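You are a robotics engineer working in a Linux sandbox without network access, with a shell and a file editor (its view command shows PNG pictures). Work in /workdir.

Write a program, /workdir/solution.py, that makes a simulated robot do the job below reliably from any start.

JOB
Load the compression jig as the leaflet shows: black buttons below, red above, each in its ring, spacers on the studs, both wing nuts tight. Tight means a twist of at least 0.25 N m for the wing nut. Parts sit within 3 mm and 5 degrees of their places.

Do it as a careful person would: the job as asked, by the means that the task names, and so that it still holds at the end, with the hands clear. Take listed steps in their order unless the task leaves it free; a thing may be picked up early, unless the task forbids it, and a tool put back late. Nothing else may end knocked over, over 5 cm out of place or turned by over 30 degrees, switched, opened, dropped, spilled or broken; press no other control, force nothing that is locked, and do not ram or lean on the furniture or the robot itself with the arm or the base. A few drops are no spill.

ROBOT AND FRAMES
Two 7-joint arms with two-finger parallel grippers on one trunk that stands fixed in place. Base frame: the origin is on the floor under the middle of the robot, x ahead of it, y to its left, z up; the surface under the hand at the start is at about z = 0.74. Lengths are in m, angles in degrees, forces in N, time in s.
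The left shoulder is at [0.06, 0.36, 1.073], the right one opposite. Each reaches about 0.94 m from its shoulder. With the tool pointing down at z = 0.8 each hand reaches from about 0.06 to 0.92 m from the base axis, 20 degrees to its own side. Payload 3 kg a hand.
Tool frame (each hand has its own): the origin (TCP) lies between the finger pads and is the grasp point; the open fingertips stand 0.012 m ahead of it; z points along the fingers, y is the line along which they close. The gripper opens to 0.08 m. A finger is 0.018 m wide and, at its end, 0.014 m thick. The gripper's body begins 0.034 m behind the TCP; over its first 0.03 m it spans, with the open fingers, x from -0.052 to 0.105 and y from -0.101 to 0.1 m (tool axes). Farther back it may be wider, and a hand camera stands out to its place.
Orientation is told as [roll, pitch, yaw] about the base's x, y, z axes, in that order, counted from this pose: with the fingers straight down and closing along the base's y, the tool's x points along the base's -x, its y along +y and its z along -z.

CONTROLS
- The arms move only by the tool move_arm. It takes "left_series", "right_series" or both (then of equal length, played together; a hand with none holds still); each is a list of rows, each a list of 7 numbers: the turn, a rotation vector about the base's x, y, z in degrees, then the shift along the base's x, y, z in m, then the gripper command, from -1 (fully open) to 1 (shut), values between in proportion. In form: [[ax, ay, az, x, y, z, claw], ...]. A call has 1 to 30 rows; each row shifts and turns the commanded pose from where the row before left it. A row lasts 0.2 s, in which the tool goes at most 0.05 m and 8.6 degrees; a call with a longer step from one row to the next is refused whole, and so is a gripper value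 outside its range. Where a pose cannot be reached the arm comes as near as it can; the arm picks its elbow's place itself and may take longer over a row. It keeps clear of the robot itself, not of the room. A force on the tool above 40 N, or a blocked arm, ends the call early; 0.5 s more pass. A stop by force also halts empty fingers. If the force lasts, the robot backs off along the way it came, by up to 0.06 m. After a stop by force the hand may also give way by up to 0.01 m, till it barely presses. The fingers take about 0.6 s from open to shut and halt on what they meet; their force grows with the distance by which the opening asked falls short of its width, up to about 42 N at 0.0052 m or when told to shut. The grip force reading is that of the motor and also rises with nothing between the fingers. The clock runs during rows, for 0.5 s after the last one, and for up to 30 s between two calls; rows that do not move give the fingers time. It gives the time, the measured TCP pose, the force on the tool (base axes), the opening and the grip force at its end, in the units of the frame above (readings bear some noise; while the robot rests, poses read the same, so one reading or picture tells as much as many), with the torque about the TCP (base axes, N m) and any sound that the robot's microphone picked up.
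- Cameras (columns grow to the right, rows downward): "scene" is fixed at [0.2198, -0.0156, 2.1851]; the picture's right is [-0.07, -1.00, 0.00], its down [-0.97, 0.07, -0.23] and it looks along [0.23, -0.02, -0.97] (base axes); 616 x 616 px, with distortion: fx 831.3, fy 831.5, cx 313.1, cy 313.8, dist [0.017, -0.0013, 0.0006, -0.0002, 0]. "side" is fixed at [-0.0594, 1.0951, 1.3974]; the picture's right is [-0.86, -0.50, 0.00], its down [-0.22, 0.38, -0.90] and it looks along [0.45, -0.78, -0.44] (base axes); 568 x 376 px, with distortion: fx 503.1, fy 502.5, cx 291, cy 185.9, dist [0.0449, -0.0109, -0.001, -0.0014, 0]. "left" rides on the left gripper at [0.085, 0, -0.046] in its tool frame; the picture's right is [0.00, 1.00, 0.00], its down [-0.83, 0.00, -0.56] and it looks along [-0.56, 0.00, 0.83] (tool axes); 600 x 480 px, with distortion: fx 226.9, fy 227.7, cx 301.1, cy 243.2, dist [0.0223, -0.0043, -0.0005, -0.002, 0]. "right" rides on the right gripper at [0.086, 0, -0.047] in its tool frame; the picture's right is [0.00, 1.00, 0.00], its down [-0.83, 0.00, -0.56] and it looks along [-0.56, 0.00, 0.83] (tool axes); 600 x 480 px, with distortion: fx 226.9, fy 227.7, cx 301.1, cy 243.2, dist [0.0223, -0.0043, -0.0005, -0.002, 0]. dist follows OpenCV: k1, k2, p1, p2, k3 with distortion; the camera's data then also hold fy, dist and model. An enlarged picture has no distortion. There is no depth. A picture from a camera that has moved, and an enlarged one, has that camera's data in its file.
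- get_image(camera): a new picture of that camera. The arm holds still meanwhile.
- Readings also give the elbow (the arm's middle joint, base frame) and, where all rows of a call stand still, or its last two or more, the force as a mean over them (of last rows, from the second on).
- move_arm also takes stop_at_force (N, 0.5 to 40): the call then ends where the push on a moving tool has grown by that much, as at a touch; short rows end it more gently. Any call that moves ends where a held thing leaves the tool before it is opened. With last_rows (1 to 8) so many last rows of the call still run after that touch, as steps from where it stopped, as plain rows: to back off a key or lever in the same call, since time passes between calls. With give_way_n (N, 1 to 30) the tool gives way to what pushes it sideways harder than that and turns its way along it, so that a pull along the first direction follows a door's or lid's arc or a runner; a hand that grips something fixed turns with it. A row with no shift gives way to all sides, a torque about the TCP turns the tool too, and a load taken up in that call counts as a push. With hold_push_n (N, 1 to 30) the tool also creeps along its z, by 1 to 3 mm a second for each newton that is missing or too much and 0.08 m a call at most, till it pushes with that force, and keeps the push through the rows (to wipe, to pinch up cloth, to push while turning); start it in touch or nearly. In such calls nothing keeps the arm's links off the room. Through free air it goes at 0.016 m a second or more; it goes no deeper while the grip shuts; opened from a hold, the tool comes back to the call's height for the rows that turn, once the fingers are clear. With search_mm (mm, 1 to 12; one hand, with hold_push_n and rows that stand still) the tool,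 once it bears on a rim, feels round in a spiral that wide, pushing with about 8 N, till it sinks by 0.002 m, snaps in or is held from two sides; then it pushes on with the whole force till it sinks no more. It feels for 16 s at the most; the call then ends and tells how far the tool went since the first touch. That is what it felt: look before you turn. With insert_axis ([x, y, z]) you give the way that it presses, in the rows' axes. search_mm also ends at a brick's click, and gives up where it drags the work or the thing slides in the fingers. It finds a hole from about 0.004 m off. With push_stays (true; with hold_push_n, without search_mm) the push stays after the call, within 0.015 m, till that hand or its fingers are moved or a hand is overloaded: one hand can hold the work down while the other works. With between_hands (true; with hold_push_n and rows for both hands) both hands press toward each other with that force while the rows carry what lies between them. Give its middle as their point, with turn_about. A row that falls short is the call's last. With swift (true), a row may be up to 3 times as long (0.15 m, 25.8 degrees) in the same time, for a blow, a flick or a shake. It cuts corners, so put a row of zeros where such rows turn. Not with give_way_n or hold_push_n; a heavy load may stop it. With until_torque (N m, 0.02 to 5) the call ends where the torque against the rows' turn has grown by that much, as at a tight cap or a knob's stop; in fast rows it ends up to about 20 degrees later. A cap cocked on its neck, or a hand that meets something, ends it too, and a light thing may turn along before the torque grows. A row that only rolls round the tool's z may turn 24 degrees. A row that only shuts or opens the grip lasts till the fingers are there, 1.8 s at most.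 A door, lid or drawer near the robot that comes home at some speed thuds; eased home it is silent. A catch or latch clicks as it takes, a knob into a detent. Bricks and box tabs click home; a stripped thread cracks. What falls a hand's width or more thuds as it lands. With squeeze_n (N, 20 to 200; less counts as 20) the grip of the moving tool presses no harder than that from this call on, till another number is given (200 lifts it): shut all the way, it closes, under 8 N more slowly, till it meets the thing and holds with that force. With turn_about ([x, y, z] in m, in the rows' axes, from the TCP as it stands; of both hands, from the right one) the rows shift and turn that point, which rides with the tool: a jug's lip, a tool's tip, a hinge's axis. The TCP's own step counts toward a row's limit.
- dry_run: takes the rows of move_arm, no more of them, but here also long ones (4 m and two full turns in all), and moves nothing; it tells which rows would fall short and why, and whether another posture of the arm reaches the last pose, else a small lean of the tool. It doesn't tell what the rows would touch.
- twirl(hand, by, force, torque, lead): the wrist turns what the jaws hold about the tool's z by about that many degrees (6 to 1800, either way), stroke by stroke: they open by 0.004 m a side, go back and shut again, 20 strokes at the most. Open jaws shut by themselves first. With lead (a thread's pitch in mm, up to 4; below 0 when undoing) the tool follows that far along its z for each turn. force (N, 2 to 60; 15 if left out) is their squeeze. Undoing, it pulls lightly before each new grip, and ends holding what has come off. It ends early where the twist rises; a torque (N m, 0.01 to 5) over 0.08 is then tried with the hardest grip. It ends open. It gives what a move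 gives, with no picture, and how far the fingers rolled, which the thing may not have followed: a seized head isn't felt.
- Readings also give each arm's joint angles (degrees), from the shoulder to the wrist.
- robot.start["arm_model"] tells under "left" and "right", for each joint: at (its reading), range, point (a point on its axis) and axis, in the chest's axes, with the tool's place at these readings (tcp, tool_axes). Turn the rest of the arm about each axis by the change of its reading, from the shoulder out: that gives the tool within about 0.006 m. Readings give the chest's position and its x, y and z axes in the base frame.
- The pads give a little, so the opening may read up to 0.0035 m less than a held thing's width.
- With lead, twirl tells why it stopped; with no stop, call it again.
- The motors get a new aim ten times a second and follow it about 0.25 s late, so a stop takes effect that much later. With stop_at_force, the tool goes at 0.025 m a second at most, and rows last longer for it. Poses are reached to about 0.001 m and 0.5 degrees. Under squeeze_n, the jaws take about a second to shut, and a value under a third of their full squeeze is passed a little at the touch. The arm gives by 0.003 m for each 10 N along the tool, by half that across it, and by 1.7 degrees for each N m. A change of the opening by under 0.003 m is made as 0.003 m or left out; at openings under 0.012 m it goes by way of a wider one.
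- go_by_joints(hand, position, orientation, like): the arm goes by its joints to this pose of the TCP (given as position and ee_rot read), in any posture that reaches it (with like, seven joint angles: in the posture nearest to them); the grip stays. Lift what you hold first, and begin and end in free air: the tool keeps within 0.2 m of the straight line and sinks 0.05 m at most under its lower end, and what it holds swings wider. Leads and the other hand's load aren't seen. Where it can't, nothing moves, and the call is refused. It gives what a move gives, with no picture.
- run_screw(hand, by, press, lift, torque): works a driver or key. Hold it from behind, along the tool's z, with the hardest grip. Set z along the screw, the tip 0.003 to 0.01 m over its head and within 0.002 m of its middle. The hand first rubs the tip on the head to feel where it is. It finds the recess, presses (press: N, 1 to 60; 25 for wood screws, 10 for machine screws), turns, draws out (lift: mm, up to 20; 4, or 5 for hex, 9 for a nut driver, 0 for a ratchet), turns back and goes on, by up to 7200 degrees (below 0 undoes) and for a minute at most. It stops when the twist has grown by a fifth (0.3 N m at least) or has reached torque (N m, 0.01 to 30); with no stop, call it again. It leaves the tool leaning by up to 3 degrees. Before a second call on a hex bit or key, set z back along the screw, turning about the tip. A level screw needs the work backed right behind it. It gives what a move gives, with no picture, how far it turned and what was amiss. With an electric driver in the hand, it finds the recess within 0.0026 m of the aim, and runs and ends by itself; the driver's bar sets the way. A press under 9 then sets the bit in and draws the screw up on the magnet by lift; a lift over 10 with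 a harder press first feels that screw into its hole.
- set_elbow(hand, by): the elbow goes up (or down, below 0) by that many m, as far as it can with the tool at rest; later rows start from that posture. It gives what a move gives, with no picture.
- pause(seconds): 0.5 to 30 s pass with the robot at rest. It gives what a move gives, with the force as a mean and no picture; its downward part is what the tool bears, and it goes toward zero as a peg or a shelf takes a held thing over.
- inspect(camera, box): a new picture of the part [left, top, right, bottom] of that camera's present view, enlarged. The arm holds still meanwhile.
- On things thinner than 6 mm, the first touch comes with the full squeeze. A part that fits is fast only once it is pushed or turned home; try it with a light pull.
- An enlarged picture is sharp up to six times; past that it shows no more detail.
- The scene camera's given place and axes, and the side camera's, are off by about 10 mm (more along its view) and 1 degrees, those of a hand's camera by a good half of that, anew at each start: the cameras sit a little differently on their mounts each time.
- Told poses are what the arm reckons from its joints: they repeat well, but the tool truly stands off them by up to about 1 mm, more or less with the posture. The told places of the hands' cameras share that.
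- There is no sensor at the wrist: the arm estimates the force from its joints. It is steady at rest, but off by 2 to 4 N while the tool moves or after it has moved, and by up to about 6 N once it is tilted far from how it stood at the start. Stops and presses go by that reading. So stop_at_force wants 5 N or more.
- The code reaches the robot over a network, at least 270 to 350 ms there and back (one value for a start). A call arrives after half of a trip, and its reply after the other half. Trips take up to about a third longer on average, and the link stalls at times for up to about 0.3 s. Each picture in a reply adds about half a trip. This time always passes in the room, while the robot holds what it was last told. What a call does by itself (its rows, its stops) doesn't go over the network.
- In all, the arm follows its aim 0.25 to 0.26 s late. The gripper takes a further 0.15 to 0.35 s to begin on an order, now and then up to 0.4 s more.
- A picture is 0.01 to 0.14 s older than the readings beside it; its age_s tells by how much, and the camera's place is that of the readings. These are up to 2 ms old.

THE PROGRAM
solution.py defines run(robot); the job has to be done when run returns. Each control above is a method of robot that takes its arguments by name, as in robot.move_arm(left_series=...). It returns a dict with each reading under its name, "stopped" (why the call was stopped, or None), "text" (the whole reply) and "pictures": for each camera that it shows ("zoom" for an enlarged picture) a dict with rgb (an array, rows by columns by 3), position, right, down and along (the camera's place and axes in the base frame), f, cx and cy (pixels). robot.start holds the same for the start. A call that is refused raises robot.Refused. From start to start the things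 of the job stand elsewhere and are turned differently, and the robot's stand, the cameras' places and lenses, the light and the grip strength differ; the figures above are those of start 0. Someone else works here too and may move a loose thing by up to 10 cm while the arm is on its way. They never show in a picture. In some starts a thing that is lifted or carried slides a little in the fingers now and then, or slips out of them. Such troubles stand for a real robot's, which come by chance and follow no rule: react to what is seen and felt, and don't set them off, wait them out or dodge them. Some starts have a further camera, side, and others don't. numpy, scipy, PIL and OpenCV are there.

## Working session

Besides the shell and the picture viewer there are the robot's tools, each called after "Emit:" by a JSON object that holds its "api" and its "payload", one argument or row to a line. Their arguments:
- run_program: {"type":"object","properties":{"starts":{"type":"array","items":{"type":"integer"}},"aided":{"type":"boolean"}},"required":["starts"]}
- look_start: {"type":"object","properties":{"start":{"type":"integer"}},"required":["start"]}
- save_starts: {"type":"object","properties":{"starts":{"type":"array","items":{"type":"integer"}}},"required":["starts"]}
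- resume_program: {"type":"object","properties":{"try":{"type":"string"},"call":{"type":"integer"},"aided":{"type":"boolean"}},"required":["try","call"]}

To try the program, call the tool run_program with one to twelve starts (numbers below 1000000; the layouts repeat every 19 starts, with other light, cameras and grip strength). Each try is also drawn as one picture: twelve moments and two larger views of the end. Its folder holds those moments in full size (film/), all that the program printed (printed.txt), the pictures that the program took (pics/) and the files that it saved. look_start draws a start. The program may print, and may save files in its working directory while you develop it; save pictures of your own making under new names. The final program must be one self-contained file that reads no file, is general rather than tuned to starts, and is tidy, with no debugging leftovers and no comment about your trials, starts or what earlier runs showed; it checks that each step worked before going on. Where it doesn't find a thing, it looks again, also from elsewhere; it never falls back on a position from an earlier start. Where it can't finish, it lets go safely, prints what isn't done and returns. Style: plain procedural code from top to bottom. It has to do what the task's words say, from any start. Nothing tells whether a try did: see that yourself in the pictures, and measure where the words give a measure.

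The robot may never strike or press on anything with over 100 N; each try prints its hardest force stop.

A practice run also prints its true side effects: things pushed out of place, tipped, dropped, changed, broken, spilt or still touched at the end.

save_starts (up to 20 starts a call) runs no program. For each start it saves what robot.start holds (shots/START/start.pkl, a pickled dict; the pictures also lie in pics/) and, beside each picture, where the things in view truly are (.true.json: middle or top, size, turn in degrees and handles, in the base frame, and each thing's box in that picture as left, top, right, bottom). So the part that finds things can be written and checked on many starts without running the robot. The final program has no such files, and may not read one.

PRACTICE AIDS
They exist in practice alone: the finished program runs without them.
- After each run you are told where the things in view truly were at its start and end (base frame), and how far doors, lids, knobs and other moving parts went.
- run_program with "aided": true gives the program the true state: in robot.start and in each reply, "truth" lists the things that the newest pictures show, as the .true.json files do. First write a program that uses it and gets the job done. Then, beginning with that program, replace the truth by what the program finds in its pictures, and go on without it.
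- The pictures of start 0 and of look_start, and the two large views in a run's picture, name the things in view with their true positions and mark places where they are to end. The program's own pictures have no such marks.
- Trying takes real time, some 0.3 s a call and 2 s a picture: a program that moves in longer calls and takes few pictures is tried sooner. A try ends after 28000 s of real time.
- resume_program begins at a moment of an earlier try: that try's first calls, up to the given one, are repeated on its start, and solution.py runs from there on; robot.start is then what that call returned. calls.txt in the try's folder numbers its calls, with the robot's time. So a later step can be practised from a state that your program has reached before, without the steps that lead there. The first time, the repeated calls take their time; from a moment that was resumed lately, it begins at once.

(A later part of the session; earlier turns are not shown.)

```bash
cd /workdir; ls runs | tail -20; ls dev
```

```text
039_start101
040_start101
041_start101
042_start101
043_start101
044_start101
045_start110
045_start111
045_start112
045_start113
045_start114
045_start115
045_start116
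045_start117
045_start118
045_start119
045_start120
045_start121
046_start101
047_start101
at.sh
b_arm_old.py
base.py
brief.sh
btn.py
build.py
cal1.py
cams.py
cyc.py
cyc2.py
cyc3.py
debug.py
drift.py
drift2.py
drift3.py
e1.py
e2.py
e3.py
e4.py
e5.py
e6.py
e7.py
ed.py
elbow.py
endcheck.py
env.py
events.py
exp1.py
exp2.py
exp3.py
exp4.py
exp5.py
exp6.py
exp7.py
final_038.py
g1.py
helix.py
inject.py
jigtrack.py
left_all.png
lib.py
m.png
m2.png
measure.py
mkresume.py
mont.py
mont2.py
mounts.pkl
nutfit.py
nutfit2.py
nutlog.py
nutstat.py
nuttruth.py
nutz.py
overview.py
overview.txt
p1.py
place.py
plates.py
probe.py
rest.py
resume.py
right_all.png
s1.py
scene_0.png
scene_12.png
scene_18.png
scene_6.png
sheet.py
show.sh
sideb.py
summ.py
t1.py
t2.py
t3.py
t4.py
t5.py
t6.py
t7.py
t8.py
t9.py
trace.py
v.png
v1.png
v2.png
views1.pkl
vis.py
x1.py
```

```bash
cd /workdir; cat src/b_arm.py; cat dev/cyc3.py; cat dev/events.py; cat dev/drift2.py
```

```text
# ---------------------------------------------------------------- moving the arms
# A stance is the tool's x, y, z, roll, tilt and yaw. A positive tilt raises the hand's camera.

def turn(degrees):
    return Rotation.from_rotvec(np.radians(degrees)).as_matrix()


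def wrap(angle, period=360.0):
    return (angle + period / 2) % period - period / 2


def heading(vector):
    return np.degrees(np.arctan2(vector[1], vector[0]))


def towards(angle):
    return np.array([np.cos(np.radians(angle)), np.sin(np.radians(angle)), 0.0])


def apart(a, b):
    """The level distance between two places."""
    return np.hypot(a[0] - b[0], a[1] - b[1])


def order(s, name, **arguments):
    reply = getattr(s.robot, name)(**arguments)
    if "left_position" in reply:
        s.now = reply
    return reply


def reading(s, hand):
    return np.r_[s.now[hand + "_position"], s.now[hand + "_ee_rot"]]


def tool_pose(stance):
    return stance[:3], Rotation.from_euler("xyz", stance[3:], degrees=True).as_matrix() @ FINGERS_DOWN


def stance_for(pose):
    return np.r_[pose[0], Rotation.from_matrix(pose[1] @ FINGERS_DOWN).as_euler("xyz", degrees=True)]


def at_height(stance, z):
    return np.r_[stance[:2], z, stance[3:]]


def easy_yaw(s, hand, place):
    """The yaw at which the last joint stands in the middle of its range."""
    return heading(place[:3] - s.shoulder[hand]) - 45 * SIDE[hand]


def wrist_turn(s, hand, stance):
    return wrap(stance[5] - easy_yaw(s, hand, stance))


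def wrist_of(stance, source):
    """The middle of the wrist and the axis that it bends about, if the forearm comes from the source."""
    finger = tool_pose(stance)[1][:, 2]
    flange = stance[:3] - 0.207 * finger
    axis = np.cross(finger, flange - source)
    axis /= np.linalg.norm(axis)
    return flange + 0.088 * np.cross(finger, axis), axis


def spare_reach(s, hand, stance):
    """How far the arm is from being fully stretched or folded; below 0 where it cannot get there."""
    span = np.linalg.norm(wrist_of(stance, s.shoulder[hand])[0] - s.shoulder[hand])
    return min(0.714 - span, span - 0.24)


def reachable(s, hand, stance):
    return abs(wrist_turn(s, hand, stance)) <= 140 and spare_reach(s, hand, stance) >= 0


def within_reach(s, hand, stance):
    """The stance, shifted toward the middle of the arm's reach as far as it needs."""
    stance = np.array(stance, float)
    while spare_reach(s, hand, stance) < 0 and abs(apart(stance, s.shoulder[hand]) - 0.55) > 0.01:
        outward = towards(heading(stance[:3] - s.shoulder[hand]))
        stance[:3] += 0.004 * outward * np.sign(0.55 - apart(stance, s.shoulder[hand]))
    return stance


def between(s, hand, a, b, step):
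    """The stances from a to b, a row apart, with the wrist turning the way its range allows."""
    change = b - a
    change[5] = wrap(easy_yaw(s, hand, b) - easy_yaw(s, hand, a)) + wrist_turn(s, hand, b) - wrist_turn(s, hand, a)
    count = int(max(np.linalg.norm(change[:3]) / step, np.abs(change[3:]).sum() / 8)) + 1
    return [a + change * k / count for k in range(1, count + 1)]


def stepped(pose, row):
    return pose[0] + row[3:], turn(row[:3]) @ pose[1]


def play(s, hand, rows, **options):
    """Plays rows of turn and shift at the hand's present opening; tells why it stopped, if it did.
    The readings are noisier than the arm, so the stance follows the rows and only large differences count in full."""
    claw = 1 - s.opening[hand] / 0.04
    for first in range(0, len(rows), 30):
        series = rows[first:first + 30]
        reply = order(s, "move_arm", **{hand + "_series": [[*map(float, row), claw] for row in series]}, **options)
        aim = stance_for(reduce(stepped, series, tool_pose(s.stance[hand])))
        off = reading(s, hand) - aim
        off[3:] = wrap(off[3:])
        limit = np.array([0.001] * 3 + [0.7] * 3)
        s.stance[hand] = aim + off * np.where(np.abs(off) > limit, 1, 0.2)
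        if reply["stopped"] or (np.abs(off) > 5 * limit).any():
            return reply["stopped"] or "the arm fell short"
    return None


def move(s, hand, stances, step=0.045, **options):
    """Goes through the stances in straight legs; tells why it stopped, if it did."""
    last, rows = s.stance[hand], []
    pose = tool_pose(last)
    for target in stances:
        for last in between(s, hand, last, target, step):
            twist = Rotation.from_matrix(tool_pose(last)[1] @ pose[1].T).as_rotvec(degrees=True)
            rows.append(np.r_[twist.round(1), (last[:3] - pose[0]).round(4)])
            pose = stepped(pose, rows[-1])
    return play(s, hand, rows + [np.zeros(6)], **options)


def raise_elbow(s, hand):
    """Brings the elbow back up where it has wandered aside, as it does when the wrist turns."""
    sideways = towards(heading(wrist_of(s.stance[hand], s.shoulder[hand])[0] - s.shoulder[hand]) + 90)
    if abs((s.now[hand + "_elbow"] - s.shoulder[hand]) @ sideways) > 0.12:
        order(s, "set_elbow", hand=hand, by=0.3)


def travel(s, hand, target):
    """Rises, crosses over everything on the bench and comes down to the target; tells why it stopped, if it did."""
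    here, low = s.stance[hand], target[2] < TRAVEL_Z
    start, end = (at_height(stance, max(stance[2], TRAVEL_Z)) for stance in (here, target))
    crossing = [within_reach(s, hand, stance) for stance in between(s, hand, start, end, 0.04)]
    stopped = move(s, hand, [start] * int(here[2] < TRAVEL_Z - 0.002) + crossing + [target] * int(low))
    if not stopped and not low:
        raise_elbow(s, hand)
    return stopped


def set_jaws(s, hand, opening):
    """Opens or shuts the jaws and tells the opening that they came to."""
    s.opening[hand] = opening
    play(s, hand, [np.zeros(6)] * 2)
    return s.now[hand + "_width"]


def park(s, hand):
    place = np.array([0.45, 0.6 * SIDE[hand], 1.05])
    if np.linalg.norm(s.stance[hand][:3] - place) > 0.02:
        travel(s, hand, np.r_[place, 0, 0, easy_yaw(s, hand, place)])


def make_way(s, hand):
    """Parks the other arm."""
    park(s, HANDS[hand == HANDS[0]])
import sys,glob,json,numpy as np
for st in sys.argv[2:]:
    E=[json.loads(l) for l in open('/workdir/runs/%s_start%s/cyc.txt'%(sys.argv[1],st))]
    ang=None; out=[]; cmd=[0,0]; last=None; n=0
    for e in E:
        if e['t']=='cyc':
            out.append('\n [%d,%d]'%(e['least'],e['pace'])); n+=1
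            if n>3: break
        elif e['t']=='un': cmd[e['k']]-=e['by']; last='u'+'AB'[e['k']]
        elif e['t']=='str': cmd[e['k']]+=e['turned']; last='AB'[e['k']]+'*'*e['tight']+'w'*(e['w']>0.0166)
        else:
            J=[t for t in e['truth'] if t[0]=='com'][0]; a=np.radians(J[2]); R=np.array([[np.cos(a),-np.sin(a)],[np.sin(a),np.cos(a)]]); rel=lambda t:(np.array(t[1][:2])-J[1][:2])@R*1e3
            N=sorted([t for t in e['truth'] if t[0]=='win'],key=lambda t:rel(t)[0]); B=sorted([t for t in e['truth'] if t[0]=='rub' and t[1][2]>0.775],key=lambda t:rel(t)[0])
            if len(N)<2 or len(B)<3: continue
            y=np.array([-(t[2]-J[2]) for t in N])
            if ang is None: y0=y; ang=np.zeros(2)
            d=(y-y0-ang+180)%360-180; k=np.abs(d).argmax(); ang=ang+d
            if last and last[0]!='u' and d[k]<-100: ang[k]+=360
            if last and last[0]=='u' and d[k]>100: ang[k]-=360
            tl=[t[3] for t in e['truth'] if t[0] in('top','mid','win')]
            out.append('%s(%.0f %.0f) %.0f,%.0f/%d%s;'%(last,*ang,*rel(B[0]),(B[0][2]-J[2])%360,' tilt%s'%tl if any(tl) else ''))
    print(st,' '.join(out).replace('w(','('))
import sys,re,glob
for d in sorted(glob.glob('/workdir/runs/%s_start*'%sys.argv[1])):
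    T=open(d+'/log.txt').read(); out=[]
    for b in re.split(r'^bring ',T,flags=re.M)[1:]:
        call=re.search(r'@(\d+)',b)[1]; kind=re.match(r' *(\w+)',b)[1]; body=b.split('\n-> bring')[0]
        f=re.findall(r'fit \([^)]*\) %s -> \(<[^|]*\|([^>]*)> (\S+)\) vs truth \[([^\]]*)\] tilt (\S+)'%kind,b.split('-> examine')[0])
        ev=' '.join(x for x,p in (('exF','examine False'),('DRAG','drag_free'),('level','level_plate'),('pickF','pick_up False'),('put','put_down True'),('putF','put_down False'),('INJ','INJECT'),('40N','passed its limit'),('slip','left the tool'),('blocked','blocked'),('short','fell short'),('lowF','lower_onto_seat False'),('carryF','carry_to_seat None')) if p in body)
        if re.search(r'check_seat False[^\n]*\n(.*\n){0,40}?.*check_seat False',b): ev+=' seatF'
        if not ev or not f: continue
        f=f[-1]; out.append('@%s %s T%s q%s e%.0f %s%s'%(call,kind,f[3],f[1][:4],max(abs(float(x)) for x in f[2].split()),ev,' ok' if 'seat_part True' in body else ''))
    print(d.split('_')[-1],'; '.join(out),re.findall('EVAL (.*)',T))
import sys,glob,re,pickle,numpy as np
for d in sorted(x for r in sys.argv[1:] for x in glob.glob('/workdir/runs/%s_start*'%r)):
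    try: L=pickle.load(open(d+'/log.pkl','rb')); T=open(d+'/log.txt').read()
    except Exception: continue
    m=re.search(r'^tighten.*@(\d+)',T,flags=re.M)
    if not m: continue
    seq=[]
    for l in L:
        if l['call']>=int(m[1]) and l['truth']:
            J=[t for t in l['truth'] if t['name']=='compression jig']
            if not J: continue
            a=np.radians(J[0]['yaw']); R=np.array([[np.cos(a),-np.sin(a)],[np.sin(a),np.cos(a)]])
            B=[np.r_[(np.array(t['centre'][:2])-J[0]['centre'][:2])@R*1e3,t['centre'][2]>0.775] for t in l['truth'] if t['name'].startswith('rub')]
            if len(B)==6: seq.append(np.array(sorted(B,key=lambda q:q[0]+1000*q[2]))[:,:2]-[[-35,0],[0,0],[35,0]]*2)
    if len(seq)<3: continue
    seq=np.array(seq); ch=seq[-1]-seq[0]
    print(d[-11:],len(seq),len(re.findall(r'^  stroke',T,flags=re.M)),'blk',' '.join('%.1f,%.1f'%tuple(q) for q in ch[:3]),'red',' '.join('%.1f,%.1f'%tuple(q) for q in ch[3:]),'max %.1f'%np.linalg.norm(ch,axis=1).max(), re.findall('EVAL worst (\S+)',T))
```

```bash
cd /workdir; for i in 110 111 112 113 114 115 116 117 118 119 120 121; do echo "$i $(ls runs/045_start$i | tr '\n' ' ') $(grep EVAL runs/045_start$i/log.txt | tr '\n' ' ')"; done; for i in 118 120; do echo == $i; awk '/^tighten/{p=1} /^EVAL/{p=0} p' runs/045_start$i/log.txt | grep -E 'spin|gauge_nuts \(|-> gauge|stroke' | cut -c1-200; done
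```

```text
110 calls.txt cyc.txt film film.png log.pkl log.txt pics printed.txt solution.py  EVAL worst 2.0: 2.0 0.2 1.0 1.0 0.8 1.0 n-0.5 n-0.5 EVAL worst 2.4: 2.2 1.0 1.4 1.0 1.0 2.2 n-0.5 n-0.5 
111 cyc.txt log.txt pics printed.txt solution.py  EVAL worst 1.9: 1.0 0.7 1.4 1.4 1.7 0.5 n-0.5 n-0.5 
112 calls.txt cyc.txt film film.png log.pkl log.txt pics printed.txt solution.py  EVAL worst 1.6: 1.0 0.0 0.0 1.4 0.0 1.0 n-0.5 n-0.5 EVAL worst 7.3: 0.0 0.3 0.7 7.2 0.7 2.8 n-0.5 n-1.5 
113 cyc.txt log.txt pics printed.txt solution.py  EVAL worst 1.6: 1.4 0.9 1.5 0.0 0.6 0.6 n-0.5 n-0.5 
114 cyc.txt log.txt pics printed.txt solution.py  EVAL worst 1.7: 1.0 1.2 1.0 1.0 0.2 0.8 n-0.5 n-0.5 
115 cyc.txt log.txt pics printed.txt solution.py  EVAL worst 1.7: 1.0 1.1 0.6 1.4 1.0 0.6 n-0.5 n-0.5 
116 cyc.txt log.txt pics printed.txt solution.py  EVAL worst 1.5: 1.4 0.2 0.2 1.0 1.3 1.0 n-0.5 n-0.5 
117 cyc.txt log.txt pics printed.txt solution.py  EVAL worst 1.4: 1.4 0.5 0.5 1.0 0.5 0.5 n-0.5 n-0.5 
118 cyc.txt log.txt pics printed.txt solution.py  EVAL worst 7.4: 0.0 0.4 0.6 1.4 7.4 0.6 n-0.5 n-0.5 
119 calls.txt cyc.txt film film.png log.pkl log.txt pics printed.txt solution.py  EVAL worst 1.4: 0.0 0.7 0.9 0.0 1.2 1.0 n-0.5 n-0.5 EVAL worst 2.2: 1.0 0.2 1.3 1.0 2.0 1.0 n-0.5 n-0.5 
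120 cyc.txt log.txt pics printed.txt solution.py  EVAL worst 10.3: 0.0 2.3 0.8 4.1 10.3 0.8 n-0.5 n-0.5 
121 cyc.txt log.txt pics printed.txt solution.py  EVAL worst 3.2: 0.0 3.2 0.4 1.0 0.4 2.5 n-0.5 n-0.5 
== 118
  -> gauge_nuts (0.00194 0.000529)
  stroke  seat(nut -66 <-66.6 0.1 60.1|0.1 -0.0 -122.6>) 180 20  @395
    spin  right [0.5175, -0.0665, 0.8146] 180 20 -> False at [517.3 -66.6 813.8|0.1 0.0 -53.7] w16.3 F[-0.9, -2.9, 1.4] M0.03
  -> stroke (180 False)
  stroke  seat(nut -66 <-66.6 0.1 59.8|-0.1 0.0 58.3>) 180 20  @403
    spin  right [0.5176, -0.0667, 0.8145] 180 20 -> False at [517.3 -66.8 813.6|-0.3 0.1 -52.6] w16.3 F[-3.3, -0.7, 0.5] M0.09
  -> stroke (180 False)
  stroke  seat(nut -66 <-66.6 0.2 59.4|0.1 -0.1 -120.5>) 180 20  @411
    spin  right [0.5176, -0.0665, 0.8145] 180 20 -> False at [517.3 -66.7 813.9|0.1 0.0 -51.0] w16.3 F[-5.5, -3.2, 1.5] M0.06
  -> stroke (180 False)
  stroke  seat(nut 66 <66.6 -0.1 60.2|0.1 -0.1 68.3>) 169 10  @419
    spin  right [0.513, 0.0661, 0.8147] 169 10 -> False at [512.8 67.4 814.0|0.2 0.1 -31.9] w16.3 F[-3.7, 3.5, 1.5] M-0.02
  -> stroke (169 False)
  stroke  seat(nut -66 <-66.5 0.1 58.1|-0.1 0.0 59.6>) 70.2 10  @427
    spin  right [0.5171, -0.0668, 0.8145] 70.2 10 -> False at [517.6 -66.6 814.2|0.0 -0.1 58.7] w16.3 F[-0.2, -1.3, 2.0] M-0.09
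  -> stroke (70.1 False)
  stroke  seat(nut 66 <66.6 -0.1 59.1|-0.1 0.0 -101.0>) 70.1 10  @435
    spin  right [0.5128, 0.0664, 0.8145] 70.1 10 -> False at [512.9 67.5 814.7|0.1 -0.1 78.6] w16.3 F[0.5, 2.7, 0.8] M0.01
  -> stroke (70.1 False)
  stroke  seat(nut -66 <-66.5 0.1 56.5|-0.1 -0.0 -10.5>) 70 10  @443
    spin  right [0.5181, -0.0665, 0.8145] 70 10 -> False at [517.4 -66.9 814.2|-0.2 0.2 -10.9] w17.6 F[-3.0, -2.5, 3.1] M0.29
  -> stroke (70 False)
  stroke  seat(nut 66 <66.5 0.1 58.6|0.1 -0.0 -171.0>) 70 10  @451
    spin  right [0.5128, 0.0666, 0.8145] 70 10 -> False at [512.4 66.8 814.8|-0.1 -0.1 8.3] w17.6 F[-3.6, -1.5, 3.3] M0.23
  -> stroke (70 False)
  stroke  seat(nut -66 <-66.6 0.0 57.9|0.1 -0.1 -68.6>) 81.9 10  @459
    spin  right [0.5168, -0.0665, 0.8145] 81.9 10 -> False at [515.0 -66.7 814.7|0.1 0.0 99.6] w17.6 F[-4.1, -3.1, 1.0] M0.32
  -> stroke (81.2 False)
  stroke  seat(nut 66 <66.6 0.0 57.8|0.1 -0.0 129.4>) 79.7 10  @467
    spin  right [0.5123, 0.0657, 0.8145] 79.7 10 -> True at [513.9 66.6 814.5|-0.1 0.0 138.2] w17.3 F[4.0, 3.3, 1.0] M0.3
  -> stroke (59.3 True)
  stroke  seat(nut -66 <-66.5 0.1 57.3|0.1 -0.0 -137.3>) 70 10  @475
    spin  right [0.5145, -0.0668, 0.8145] 70 10 -> True at [512.8 -67.3 814.7|0.4 -0.1 87.9] w17.6 F[-2.0, 0.1, 0.0] M0.34
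  -> stroke (22.7 True)
== 120
  -> gauge_nuts (0.00285 0.00127)
  stroke  seat(nut -66 <-66.5 -0.2 59.9|0.1 -0.1 29.8>) 180 20  @371
    spin  right [0.5607, -0.1234, 0.8145] 180 20 -> False at [560.6 -124.7 814.0|0.0 -0.1 -69.5] w16.0 F[-0.5, -4.7, 2.3] M0.09
  -> stroke (180 False)
  stroke  seat(nut -66 <-66.5 0.1 60.0|0.1 -0.0 -151.3>) 180 20  @379
    spin  right [0.5609, -0.1231, 0.8145] 180 20 -> False at [560.5 -124.4 813.8|0.1 0.2 -70.0] w16.0 F[-3.0, -2.0, 1.7] M0.09
  -> stroke (180 False)
  stroke  seat(nut -66 <-66.5 0.1 59.2|-0.1 0.0 28.2>) 180 20  @387
    spin  right [0.5611, -0.1235, 0.8145] 179 20 -> False at [560.4 -124.3 813.8|-0.1 0.2 -70.1] w16.0 F[-3.2, -3.0, 1.3] M0.1
  -> stroke (179 False)
  stroke  seat(nut 66 <66.6 -0.1 61.0|-0.0 0.0 -122.6>) 180 20  @395
    spin  right [0.53, 0.0053, 0.8155] 180 20 -> False at [528.2 7.3 815.0|0.0 0.1 -41.3] w16.0 F[-2.3, 2.3, 1.7] M0.06
  -> stroke (180 False)
  stroke  seat(nut -66 <-66.5 -0.2 58.0|-0.1 0.0 -151.1>) 180 20  @403
    spin  right [0.56, -0.1236, 0.8145] 180 20 -> False at [559.7 -124.7 814.0|0.1 -0.2 -70.1] w16.0 F[-2.6, -4.4, 1.0] M0.09
  -> stroke (179 False)
  stroke  seat(nut 66 <66.5 0.0 59.6|-0.0 0.0 57.4>) 180 20  @411
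    spin  right [0.5299, 0.0061, 0.8145] 180 20 -> False at [528.9 6.6 813.7|-0.1 0.3 -41.8] w16.0 F[-1.5, -0.3, 1.0] M0.07
  -> stroke (180 False)
  stroke  seat(nut -66 <-66.5 0.1 58.1|-0.1 0.0 28.9>) 127 10  @419
    spin  right [0.5604, -0.1238, 0.8145] 127 10 -> False at [559.8 -124.3 814.1|0.0 0.3 -16.5] w16.0 F[-3.1, -3.9, 1.7] M0.21
  -> stroke (127 False)
  stroke  seat(nut 66 <66.6 -0.1 58.7|-0.1 0.0 -122.7>) 70 10  @427
    spin  right [0.5295, 0.0057, 0.8145] 70 10 -> False at [529.2 5.7 814.3|0.0 -0.2 67.9] w16.0 F[-2.0, -0.9, 1.0] M0.09
  -> stroke (70 False)
  stroke  seat(nut -66 <-66.6 0.0 57.4|0.1 -0.0 -94.1>) 74.2 10  @435
    spin  right [0.5599, -0.1241, 0.8145] 74.2 10 -> False at [558.8 -125.2 814.3|0.4 -0.1 92.5] w16.9 F[-10.8, -7.2, 9.9] M0.33
  -> stroke (74.1 False)
  stroke  seat(nut 66 <66.5 0.0 56.2|-0.1 -0.0 -23.4>) 70 10  @443
    spin  right [0.5335, 0.0065, 0.8145] 70 10 -> True at [533.5 5.9 814.0|-0.2 0.2 28.0] w16.3 F[2.8, 2.7, 1.3] M0.22
  -> stroke (27.3 True)
  stroke  seat(nut -66 <-66.5 0.1 56.9|0.1 0.0 -157.7>) 70 10  @451
    spin  right [0.5592, -0.1253, 0.8145] 70 10 -> True at [556.4 -126.8 814.0|0.0 0.3 74.8] w16.5 F[-4.0, -4.0, 8.4] M0.05
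  -> stroke (25.7 True)
```

```bash
cd /workdir; ls -d runs/01[4-9]* runs/02[0-4]*; for i in 1 2 3 4 5; do echo "--- exp$i"; head -c 1500 dev/exp$i.py; done; cat dev/nuttruth.py
```

```text
runs/014_start1
runs/014_start3
runs/015_start3
runs/016_start1
runs/016_start3
runs/017_start0
runs/018_start0
runs/019_start1
runs/020_start1
runs/021_start0
runs/021_start1
runs/021_start3
runs/022_start1
runs/023_start1
runs/024_start1
--- exp1


_stroke = stroke
def stroke(s, seat, by, pace):
    r = _stroke(s, seat, by, pace)
    tell(s, s.hand, "x%+.0f by %.0f turned %.0f %s" % (seat.place[0] * 1e3, by, *r))
    return r


def run(robot):
    s = set_up(robot)
    for h in HANDS: move(s, h, [at_height(s.stance[h], max(s.stance[h][2], BENCH + 0.125))])
    tell(s, s.hand, "start")
    tighten(s)
    for view, jig in side_views(s):
        _log("TELL side " + " ".join(_f(measure(s, view, jig, seat, [0.003, 0.003, 0.0002, 0.2, 0.2, 2], 0.005)) for seat in s.seats if seat.kind in (*BUTTONS, *PLATES)))
--- exp2


def lows(s):
    nuts = [seat for seat in s.seats if seat.kind == "nut"]
    for hand, side in product(sorted(HANDS, key=lambda name: name != s.hand), (90, -90)):
        yaw = heading(s.jig[1][:, 0]) + side
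        done = False
        for z, tilt, back in ((0.095, -30, 0.05), (0.08, -30, 0.05)):
            stance = np.r_[s.jig[0] - back * towards(yaw) + z * UP, 0, tilt, yaw]
            if not (reachable(s, hand, stance) and reachable(s, hand, at_height(stance, TRAVEL_Z))):
                _log("unreachable %s %s %s" % (hand, side, z)); continue
            make_way(s, hand)
            s.opening[hand] = 0.0
            travel(s, hand, stance)
            v = [snap(s, hand, spot(s.jig, SHAPES["jig"].skin), 0.01)]
            for seat in nuts:
                camera = nudged(chained(tool_pose(s.stance[hand]), s.told_mount[hand]), s.mount_error[hand])
                c = project(s.lens[hand], spot(s.jig, seat.place + [0, 0, 0.008]), camera)
                v.append(as_view(s, hand, order(s, "inspect", camera=hand, box=[int(c[0] - 50), int(c[1] - 40), int(c[0] + 50), int(c[1] + 40)])["pictures"]["zoom"]))
            _log("LOW %s %s %s %s" % (hand, side, z, _f(v)))


def run(robot):
    s = set_up(robot)
    for h in HANDS: move(s, h, [at_height(s.stance[h], max(s.stance[h][2], BENCH + 0.125))])
    lows(s)
--- exp3


def run(robot):
    s = set_up(robot)
    hand = "right"; s.opening[hand] = 0.0
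    seat = [x for x in s.seats if not x.filled][0]
    thing = SimpleNamespace(kind="spacer", pose=upright(0.69, 0.097, BENCH), tries=0)
    for k, (r, a) in enumerate(product((0.001, 0.0017, 0.0025), (0, 90, 180, 270))):
        grip = SimpleNamespace(hand=hand, stance=s.stance[hand], hold=(np.array([0, 0, 0.0145]), turn([180, 0, 0]) @ turn([0, 0, 180])), width=0.022, by_wings=False)
        stance = carry_to_seat(s, thing, seat, grip)
        stance[:3] += r * towards(a)
        ok = lower_onto_seat(s, seat, grip, stance)
        _log("TELL r %s a %s %s jig %s hold %s" % (r, a, ok, _f(s.jig), _f(grip.hold)))
--- exp4

# ======== dev-only: practise righting nuts
_rng = np.random.default_rng()
def seat_part(s, thing, seat, grip):
    if stance_at_seat(s, grip.hand, seat, grip, thing) is None: return False
    _log('UPRIGHT @%d' % _D.calls)
    st = stance_at_bare_place(s, grip, thing, seat); st[2] = BENCH + _rng.uniform(0.05, 0.08); st[4] = _rng.uniform(20, 45)
    travel(s, grip.hand, within_reach(s, grip.hand, st)); let_go(s, grip.hand, 0.03); s.dropped.add('nut'); survey(s)
    return True
def load_jig(s):
    seat = s.seats[-1]; place = None
    while _D.calls < 520:
        nuts = [t for t in s.loose if t.kind == 'nut']
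        if len(nuts) < 2:
            survey(s); _D.fails = getattr(_D, "fails", 0) + 1
            if _D.fails > 3: return
            continue
        if place is None: place = max(nuts, key=lambda t: t.pose[0][0]).pose[0]
        bring(s, max(nuts, key=lambda t: apart(t.pose[0], place)), seat)
def tighten(s): pass
def _evaluate(robot): pass
--- exp5

def get_bearings(s):
    s.dropped.add('top'); s.checked = False; survey(s); s.seats = s.seats[:-2]
_bring5 = bring
def bring(s, thing, seat):
    if _D.calls > 220: raise RuntimeError('call cap')
    _bring5(s, thing, seat)
def tighten(s): pass
exec(open('/workdir/dev/env.py').read())
L=pickle.load(open(f'/workdir/runs/{sys.argv[1]}/log.pkl','rb'))
for n,l in enumerate(L):
    if not l['truth'] or not int(sys.argv[2])<=n<int(sys.argv[3]): continue
    J=[t for t in l['truth'] if t['name']=='compression jig']
    if not J: continue
    jp=upright(*J[0]['centre'][:2],BENCH,J[0]['yaw']); row=[];b=[]
    for t in l['truth']:
        q=(np.array(t['centre'])-jp[0])@jp[1]*1e3
        if t['name']=='wing nut': row.append((q[0],'x%+.0f z%.0f/%.0f yaw%+5.0f'%(q[0],q[2],t['foot_top_z'][0]*1e3-740,t['yaw']-J[0]['yaw'])))
        if t['name']=='rubber button': b.append((q[2]//15*100+q[0],'%+.0f,%+.0f'%(q[0]-35*round(q[0]/35),q[1])))
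    print(n,l['call'],'t%.0f'%l['read']['clock'],'jig',J[0]['yaw'],' | '.join(x for _,x in sorted(row)),' '.join(x for _,x in sorted(b)))
```

```bash
cd /workdir; for r in 017_start0 018_start0 019_start1 020_start1 022_start1 023_start1; do echo "== $r: $(ls runs/$r | tr '\n' ' ')"; tail -c 900 runs/$r/solution.py | head -0; grep -n "^def run" runs/$r/solution.py | tr '\n' ' '; echo; head -c 400 runs/$r/printed.txt; done; head -c 1800 runs/018_start0/log.txt
```

```text
== 017_start0: calls.txt film film.png log.pkl log.txt pics printed.txt solution.py 
1182:def run_nut_down(s, seat): 1263:def run(robot): 1305:def run(robot): 1393:def run(robot): 
== 018_start0: calls.txt film film.png log.pkl log.txt pics printed.txt solution.py 
1182:def run_nut_down(s, seat): 1263:def run(robot): 1321:def run(robot): 1401:def run(robot): 
== 019_start1: calls.txt film film.png log.pkl log.txt pics printed.txt solution.py 
1182:def run_nut_down(s, seat): 1263:def run(robot): 1326:def run(robot): 1404:def run(robot): 
== 020_start1: calls.txt film film.png log.pkl log.txt pics printed.txt solution.py 
1182:def run_nut_down(s, seat): 1263:def run(robot): 1342:def run(robot): 1426:def run(robot): 
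== 022_start1: calls.txt film film.png log.pkl log.txt pics printed.txt solution.py 
1182:def run_nut_down(s, seat): 1263:def run(robot): 1342:def run(robot): 1427:def run(robot): 
== 023_start1: calls.txt film film.png log.pkl log.txt pics printed.txt solution.py 
1182:def run_nut_down(s, seat): 1263:def run(robot): 1342:def run(robot): 1427:def run(robot): 
see_nut  right seat(nut 66 <66.6 0.1 59.6|0.0 -0.0 144.9>) 125  @0
  move r [575.6 64.7 865.0|0.0 0.0 125.0] -> None off -0.6 0.1 -0.5|0.3
  fit (v2) jig -> (<572.7 -2.2 740.1|0.0 -0.0 87.2> 0.765) vs truth [ 0.7 -0.2  0.6] tilt 0 yaw -93.0
  fit (v2) nut -> (<576.0 64.3 799.3|0.1 -0.0 -122.7> 0.825) vs truth [ 1.  -0.7 -0.2] tilt 0 yaw -122.0
-> see_nut True
move r [576.0 64.2 845.0|0.0 0.0 57.3] -> None off -0.3 0.3 0.1|0.1
move r [576.0 64.2 813.8|0.0 0.0 57.3] stop_at_force=10-> None off -0.2 0.4 0.1|0.1 at [576.2 63.8 813.7|0.1 0.0 57.3] w31.9 F[-0.9, 0.6, 1.7] M0.16
TELL open t325 yaw57.3 w31.9 F[-0.9, 0.6, 1.7] M[0.17, -0.2, 0.15] jig-93.0 nuts [(0.81, -122.0)]
set_jaws  right 0 -> 0.0169 at [575.4 64.5 813.5|0.2 0.0 57.4] w16.9 F[-2.0, 1.0, 1.4] M0.14
TELL shut t327 yaw57.4 w16.9 F[-2.0, 1.0, 1.4] M[0.26, -0.19, 0.14] jig-93.0 nuts [(0.81, -121.0)]
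TELL step0 t329 yaw54.4 w16.9 F[-4.7, -0.3, 2.5] M[0.31, -0.24, 0.07] jig-93.0 nuts [(0.81, -124.0)]
TELL step1 t332 yaw51.5 w17.0 F[-4.2, -0.4, 1.8] M[0.23, -0.35, 0.1] jig-93.0 nuts [(0.81, -127.0)]
TELL step2 t334 yaw48.4 w17.0 F[-5.0, -0.4, 2.4] M[0.31, -0.35, 0.13] jig-93.0 nuts [(0.81, -130.0)]
TELL step3 t336 yaw45.6 w16.9 F[-2.8, 1.3, 0.4] M[0.19, -0.31, 0.23] jig-93.0 nuts [(0.81, -133.0)]
TELL step4 t338 yaw42.6 w16.9 F[-1.7, 1.1, 0.7] M[0.16, -0.35, 0.22] jig-93.0 nuts [(0.81, -135.0)]
TELL step5 t340 yaw39.4 w16.8 F[-2.1, 3.5, 1.0] M[0.12, -0.41, 0.16] jig-93.0 nuts [(0.81, -135.0)]
TELL step6 t343 yaw36.2 w16.6 F[-3.4, 0.8, 0.8] M[0.16, -0.33, 0.09] jig-93.0 nuts [(0.81, -135.0)]
TELL step7 t345 yaw33.5 w16.6 F[-4.5, 0.2, 0.8] M[0.15, -0.26, 0.21] jig-93.0 nuts [(0.81, -135.0)]
TELL step8 t348 yaw30.5 w16.3 F[-3.2, -0.8, 0.2] M[0.18, -0.38, 0.2] jig-93.0 nuts [(0.81, -135.0)]
TELL step9 t350 yaw27.1 w16.1
```

```bash
cd /workdir; for r in 017_start0 018_start0 019_start1 020_start1 022_start1 023_start1; do echo "== $r: lines $(wc -l < runs/$r/log.txt)"; n=$(grep -n "^def run(robot" runs/$r/solution.py | sed -n 2p | cut -d: -f1); sed -n "$n,$((n+22))p" runs/$r/solution.py | awk '/^# ====/{exit} NF' | cut -c1-170; done
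```

```text
== 017_start0: lines 353
def run(robot):
    s = set_up(robot)
    get_bearings(s)
    seat = s.seats[-1]
    for _ in range(6):
        thing = min([t for t in s.loose if t.kind == "nut"], key=lambda part: apart(part.pose[0], spot(s.jig, seat.place)))
        if bring(s, thing, seat): break
    hand = s.hand
    seat.filled = upright(*seat.place[:2], seat.place[2] + 0.006)
    seat.place[2] = 0.04
    see_nut(s, hand, seat, easy_yaw(s, hand, s.jig[0]) + 45)
    for k in range(30):
        r = stroke(s, hand, seat, 180, 20, 0.7)
        if r is None or r[2] or r[0] < 120: break
    probe(s, hand, seat, 12, 4)
    probe(s, hand, seat, 12, 4)
    probe(s, hand, seat, 14, -4)
== 018_start0: lines 92
def run(robot):
    s = set_up(robot)
    seat, hand = s.seats[-1], s.hand
    seat.place[2] = 0.04
    probe(s, hand, seat, 16, 3)
    place_jig(s, [snap(s, hand)], 0.02)
    probe(s, hand, seat, 10, 3)
    place_jig(s, [snap(s, hand)], 0.02)
    probe(s, hand, seat, 14, -3)
== 019_start1: lines 209
def run(robot):
    s = set_up(robot)
    hand = s.hand
    for k in range(6):
        for seat in s.seats[-2:]:
            _log("TELL ---- nut %.0f" % (seat.place[0] * 1e3))
            probe(s, hand, seat, 3 if k < 3 else 5, 30 if k < 3 else 10, -22.5)
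== 020_start1: lines 330
def run(robot):
    s = set_up(robot)
    hand = s.hand
    one, two = s.seats[-2:]
    for k in range(4): big(s, hand, one, -180)
    for k in range(8):
        _log("TELL ---- two")
        if probe(s, hand, two, 4, 22, -22.5): break
    for k in range(4): big(s, hand, two, -180)
    for k in range(4): big(s, hand, one, 180)
    for k in range(7):
        _log("TELL ---- one")
        if probe(s, hand, one, 4, 22, -22.5): break
== 022_start1: lines 400
def run(robot):
    s = set_up(robot)
    hand = s.hand
    one, two = s.seats[-2:]
    for k in range(7): big(s, hand, two, -180)
    big(s, hand, one, 180)
    for k in range(7):
        _log("TELL ---- one")
        if probe(s, hand, one, 3, 30, -22.5): break
    for k in range(10): big(s, hand, one, -180)
    for k in range(10): big(s, hand, two, 180)
    for k in range(9):
        _log("TELL ---- two")
        if probe(s, hand, two, 3, 30, -22.5): break
== 023_start1: lines 261
def run(robot):
    s = set_up(robot)
    hand = s.hand
    one, two = s.seats[-2:]
    for k in range(3): big(s, hand, two, 150)
    big(s, hand, one, 119)
    hard = 0
    for k in range(8):
        for seat in (one, two):
            _log("TELL ----")
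            hard = hard + 1 if probe(s, hand, seat, 3, 12, -22.5) else 0
        if hard >= 4: break
    big(s, hand, one, -180); big(s, hand, one, -180)
    probe(s, hand, two, 6, 6, -22.5)
```

```bash
cd /workdir; grep -E "fit \(v[0-9]+\) nut|TELL|-> stroke" runs/017_start0/log.txt | sed -E 's/F\[[^]]*\] //; s/M\[[^,]*, [^,]*, /M/; s/vs truth//' | cut -c1-120 | head -80
```

```text
      fit (v16) nut -> (<655.0 -101.1 740.0|0.0 -0.0 49.6> 0.835)  [-0.   0.9  0.5] tilt 0 yaw 50.0
    fit (v17) nut -> (<655.0 -100.9 739.5|-0.1 -0.7 49.9> 0.82)  [ 0.9  0.  -1. ] tilt 0 yaw 50.0
      fit (v18) nut -> (<569.5 66.0 841.5|-0.0 -0.3 -149.4> 0.782)  [ 0.5 -0.   0. ] tilt 1 yaw -150.0
  fit (v20) nut -> (<569.1 66.8 805.8|-0.0 0.1 170.5> 0.804)  [ 1.  -0.2  0.3] tilt 0 yaw -9.0
    fit (v21) nut -> (<569.7 67.0 804.6|0.2 -0.1 176.5> 0.865)  [ 0.7  0.  -0.9] tilt 0 yaw 177.0
-> stroke (174 0.0833 False)
    fit (v22) nut -> (<570.4 66.9 804.0|0.2 -0.0 -177.3> 0.843)  [ 1.4 -0.1 -0.5] tilt 0 yaw 3.0
-> stroke (173 0.377 False)
    fit (v23) nut -> (<571.4 66.8 803.4|0.1 -0.1 -171.4> 0.905)  [ 1.4  0.8 -0.1] tilt 0 yaw -171.0
-> stroke (174 0.394 False)
    fit (v24) nut -> (<572.7 66.6 802.7|0.2 -0.1 -164.6> 0.88)  [ 0.7  0.7 -0.8] tilt 0 yaw 15.0
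-> stroke (173 0.63 False)
    fit (v25) nut -> (<573.8 66.5 802.1|0.2 -0.0 -158.4> 0.84)  [ 0.8  0.5 -0.4] tilt 0 yaw -159.0
-> stroke (173 0.406 False)
    fit (v26) nut -> (<574.0 66.2 801.6|0.2 -0.0 -151.7> 0.876)  [ 1.   0.3 -0.9] tilt 0 yaw 28.0
-> stroke (173 0.149 False)
    fit (v27) nut -> (<574.5 66.0 800.9|0.2 -0.0 -145.1> 0.874)  [ 1.5  1.  -0.6] tilt 0 yaw -145.0
-> stroke (173 0.0498 False)
    fit (v28) nut -> (<574.8 65.5 800.3|0.2 -0.0 -138.8> 0.822)  [ 0.8  0.6 -0.2] tilt 0 yaw 41.0
-> stroke (173 0.176 False)
    fit (v29) nut -> (<575.0 65.1 800.0|0.1 -0.0 -131.5> 0.769)  [ 1.   0.1 -0.5] tilt 0 yaw -133.0
-> stroke (172 0.304 False)
    fit (v30) nut -> (<575.5 64.8 799.6|0.0 -0.0 -127.9> 0.676)  [ 0.5 -0.2  0.1] tilt 0 yaw 55.0
-> stroke (176 0.197 False)
    fit (v31) nut -> (<575.7 64.4 798.8|0.1 -0.0 -122.1> 0.741)  [ 0.7 -0.6 -0.7] tilt 0 yaw -122.0
-> stroke (174 0.11 False)
-> stroke None
TELL open t347 yaw57.7 w31.9 M0.26] jig-111.0 nuts [(0.81, -171.0)]
TELL shut t349 yaw57.7 w0.0 M0.25] jig-111.0 nuts [(0.81, -171.0)]
TELL step0 t352 yaw54.2 w0.0 M0.13] jig-111.0 nuts [(0.81, -171.0)]
TELL step1 t354 yaw50.1 w0.0 M0.09] jig-111.0 nuts [(0.81, -171.0)]
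TELL step2 t356 yaw45.9 w0.0 M0.01] jig-111.0 nuts [(0.81, -171.0)]
TELL step3 t358 yaw42.1 w0.0 M0.12] jig-111.0 nuts [(0.81, -171.0)]
TELL step4 t360 yaw37.9 w0.0 M0.04] jig-111.0 nuts [(0.81, -171.0)]
TELL step5 t363 yaw33.9 w0.0 M0.05] jig-111.0 nuts [(0.81, -171.0)]
TELL step6 t365 yaw29.8 w0.0 M-0.05] jig-111.0 nuts [(0.81, -171.0)]
TELL step7 t368 yaw25.9 w0.0 M0.02] jig-111.0 nuts [(0.81, -171.0)]
TELL step8 t370 yaw22.0 w0.0 M0.03] jig-111.0 nuts [(0.81, -171.0)]
TELL step9 t372 yaw18.0 w0.0 M-0.03] jig-111.0 nuts [(0.81, -171.0)]
TELL step10 t375 yaw14.2 w0.0 M0.02] jig-111.0 nuts [(0.81, -171.0)]
TELL step11 t377 yaw10.1 w0.0 M0.05] jig-111.0 nuts [(0.81, -171.0)]
TELL held t383 yaw10.2 w0.0 M0.05] jig-111.0 nuts [(0.81, -171.0)]
TELL opened t386 yaw10.2 w32.0 M0.06] jig-111.0 nuts [(0.81, -171.0)]
TELL waited t402 yaw10.2 w32.0 M0.08] jig-111.0 nuts [(0.81, -171.0)]
TELL open t420 yaw57.6 w32.0 M0.21] jig-111.0 nuts [(0.81, -171.0)]
TELL shut t422 yaw57.6 w0.0 M0.18] jig-111.0 nuts [(0.81, -171.0)]
TELL step0 t425 yaw54.1 w0.0 M0.13] jig-111.0 nuts [(0.81, -171.0)]
TELL step1 t427 yaw49.9 w0.0 M0.09] jig-111.0 nuts [(0.81, -171.0)]
TELL step2 t429 yaw45.8 w0.0 M0.2] jig-111.0 nuts [(0.81, -171.0)]
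TELL step3 t432 yaw41.9 w0.0 M0.16] jig-111.0 nuts [(0.81, -171.0)]
TELL step4 t434 yaw38.0 w0.0 M0.14] jig-111.0 nuts [(0.81, -171.0)]
TELL step5 t436 yaw33.8 w0.0 M0.09] jig-111.0 nuts [(0.81, -171.0)]
TELL step6 t439 yaw29.7 w0.0 M0.28] jig-111.0 nuts [(0.81, -171.0)]
TELL step7 t441 yaw25.8 w0.0 M0.26] jig-111.0 nuts [(0.81, -171.0)]
TELL step8 t443 yaw21.9 w0.0 M0.2] jig-111.0 nuts [(0.81, -171.0)]
TELL step9 t445 yaw17.8 w0.0 M0.28] jig-111.0 nuts [(0.81, -171.0)]
TELL step10 t448 yaw13.7 w0.0 M0.26] jig-111.0 nuts [(0.81, -171.0)]
TELL step11 t450 yaw9.9 w0.0 M0.09] jig-111.0 nuts [(0.81, -171.0)]
TELL held t456 yaw9.9 w0.0 M0.08] jig-111.0 nuts [(0.81, -171.0)]
TELL opened t459 yaw9.9 w32.0 M0.07] jig-111.0 nuts [(0.81, -171.0)]
TELL waited t475 yaw9.9 w32.0 M0.06] jig-111.0 nuts [(0.81, -171.0)]
TELL open t493 yaw57.8 w32.0 M0.21] jig-111.0 nuts [(0.81, -171.0)]
TELL shut t495 yaw57.8 w0.0 M0.21] jig-111.0 nuts [(0.81, -171.0)]
TELL step0 t497 yaw62.0 w0.0 M0.2] jig-111.0 nuts [(0.81, -171.0)]
TELL step1 t500 yaw65.9 w0.0 M0.0] jig-111.0 nuts [(0.81, -171.0)]
TELL step2 t502 yaw69.9 w0.0 M0.1] jig-111.0 nuts [(0.81, -171.0)]
TELL step3 t504 yaw73.8 w0.0 M0.22] jig-111.0 nuts [(0.81, -171.0)]
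TELL step4 t506 yaw77.9 w0.0 M0.09] jig-111.0 nuts [(0.81, -171.0)]
TELL step5 t509 yaw82.0 w0.0 M0.18] jig-111.0 nuts [(0.81, -171.0)]
TELL step6 t511 yaw85.9 w0.0 M0.11] jig-111.0 nuts [(0.81, -171.0)]
TELL step7 t513 yaw89.9 w0.0 M0.15] jig-111.0 nuts [(0.81, -171.0)]
TELL step8 t515 yaw93.8 w0.0 M0.15] jig-111.0 nuts [(0.81, -171.0)]
TELL step9 t518 yaw97.9 w0.0 M0.22] jig-111.0 nuts [(0.81, -171.0)]
TELL step10 t520 yaw101.8 w0.0 M0.15] jig-111.0 nuts [(0.81, -171.0)]
TELL step11 t523 yaw105.8 w0.0 M0.17] jig-111.0 nuts [(0.81, -171.0)]
TELL step12 t525 yaw109.9 w0.0 M0.14] jig-111.0 nuts [(0.81, -171.0)]
TELL step13 t527 yaw113.7 w0.0 M0.14] jig-111.0 nuts [(0.81, -171.0)]
TELL held t534 yaw113.7 w0.0 M0.14] jig-111.0 nuts [(0.81, -171.0)]
TELL opened t536 yaw113.7 w32.0 M0.14] jig-111.0 nuts [(0.81, -171.0)]
TELL waited t552 yaw113.7 w32.0 M0.12] jig-111.0 nuts [(0.81, -171.0)]
```

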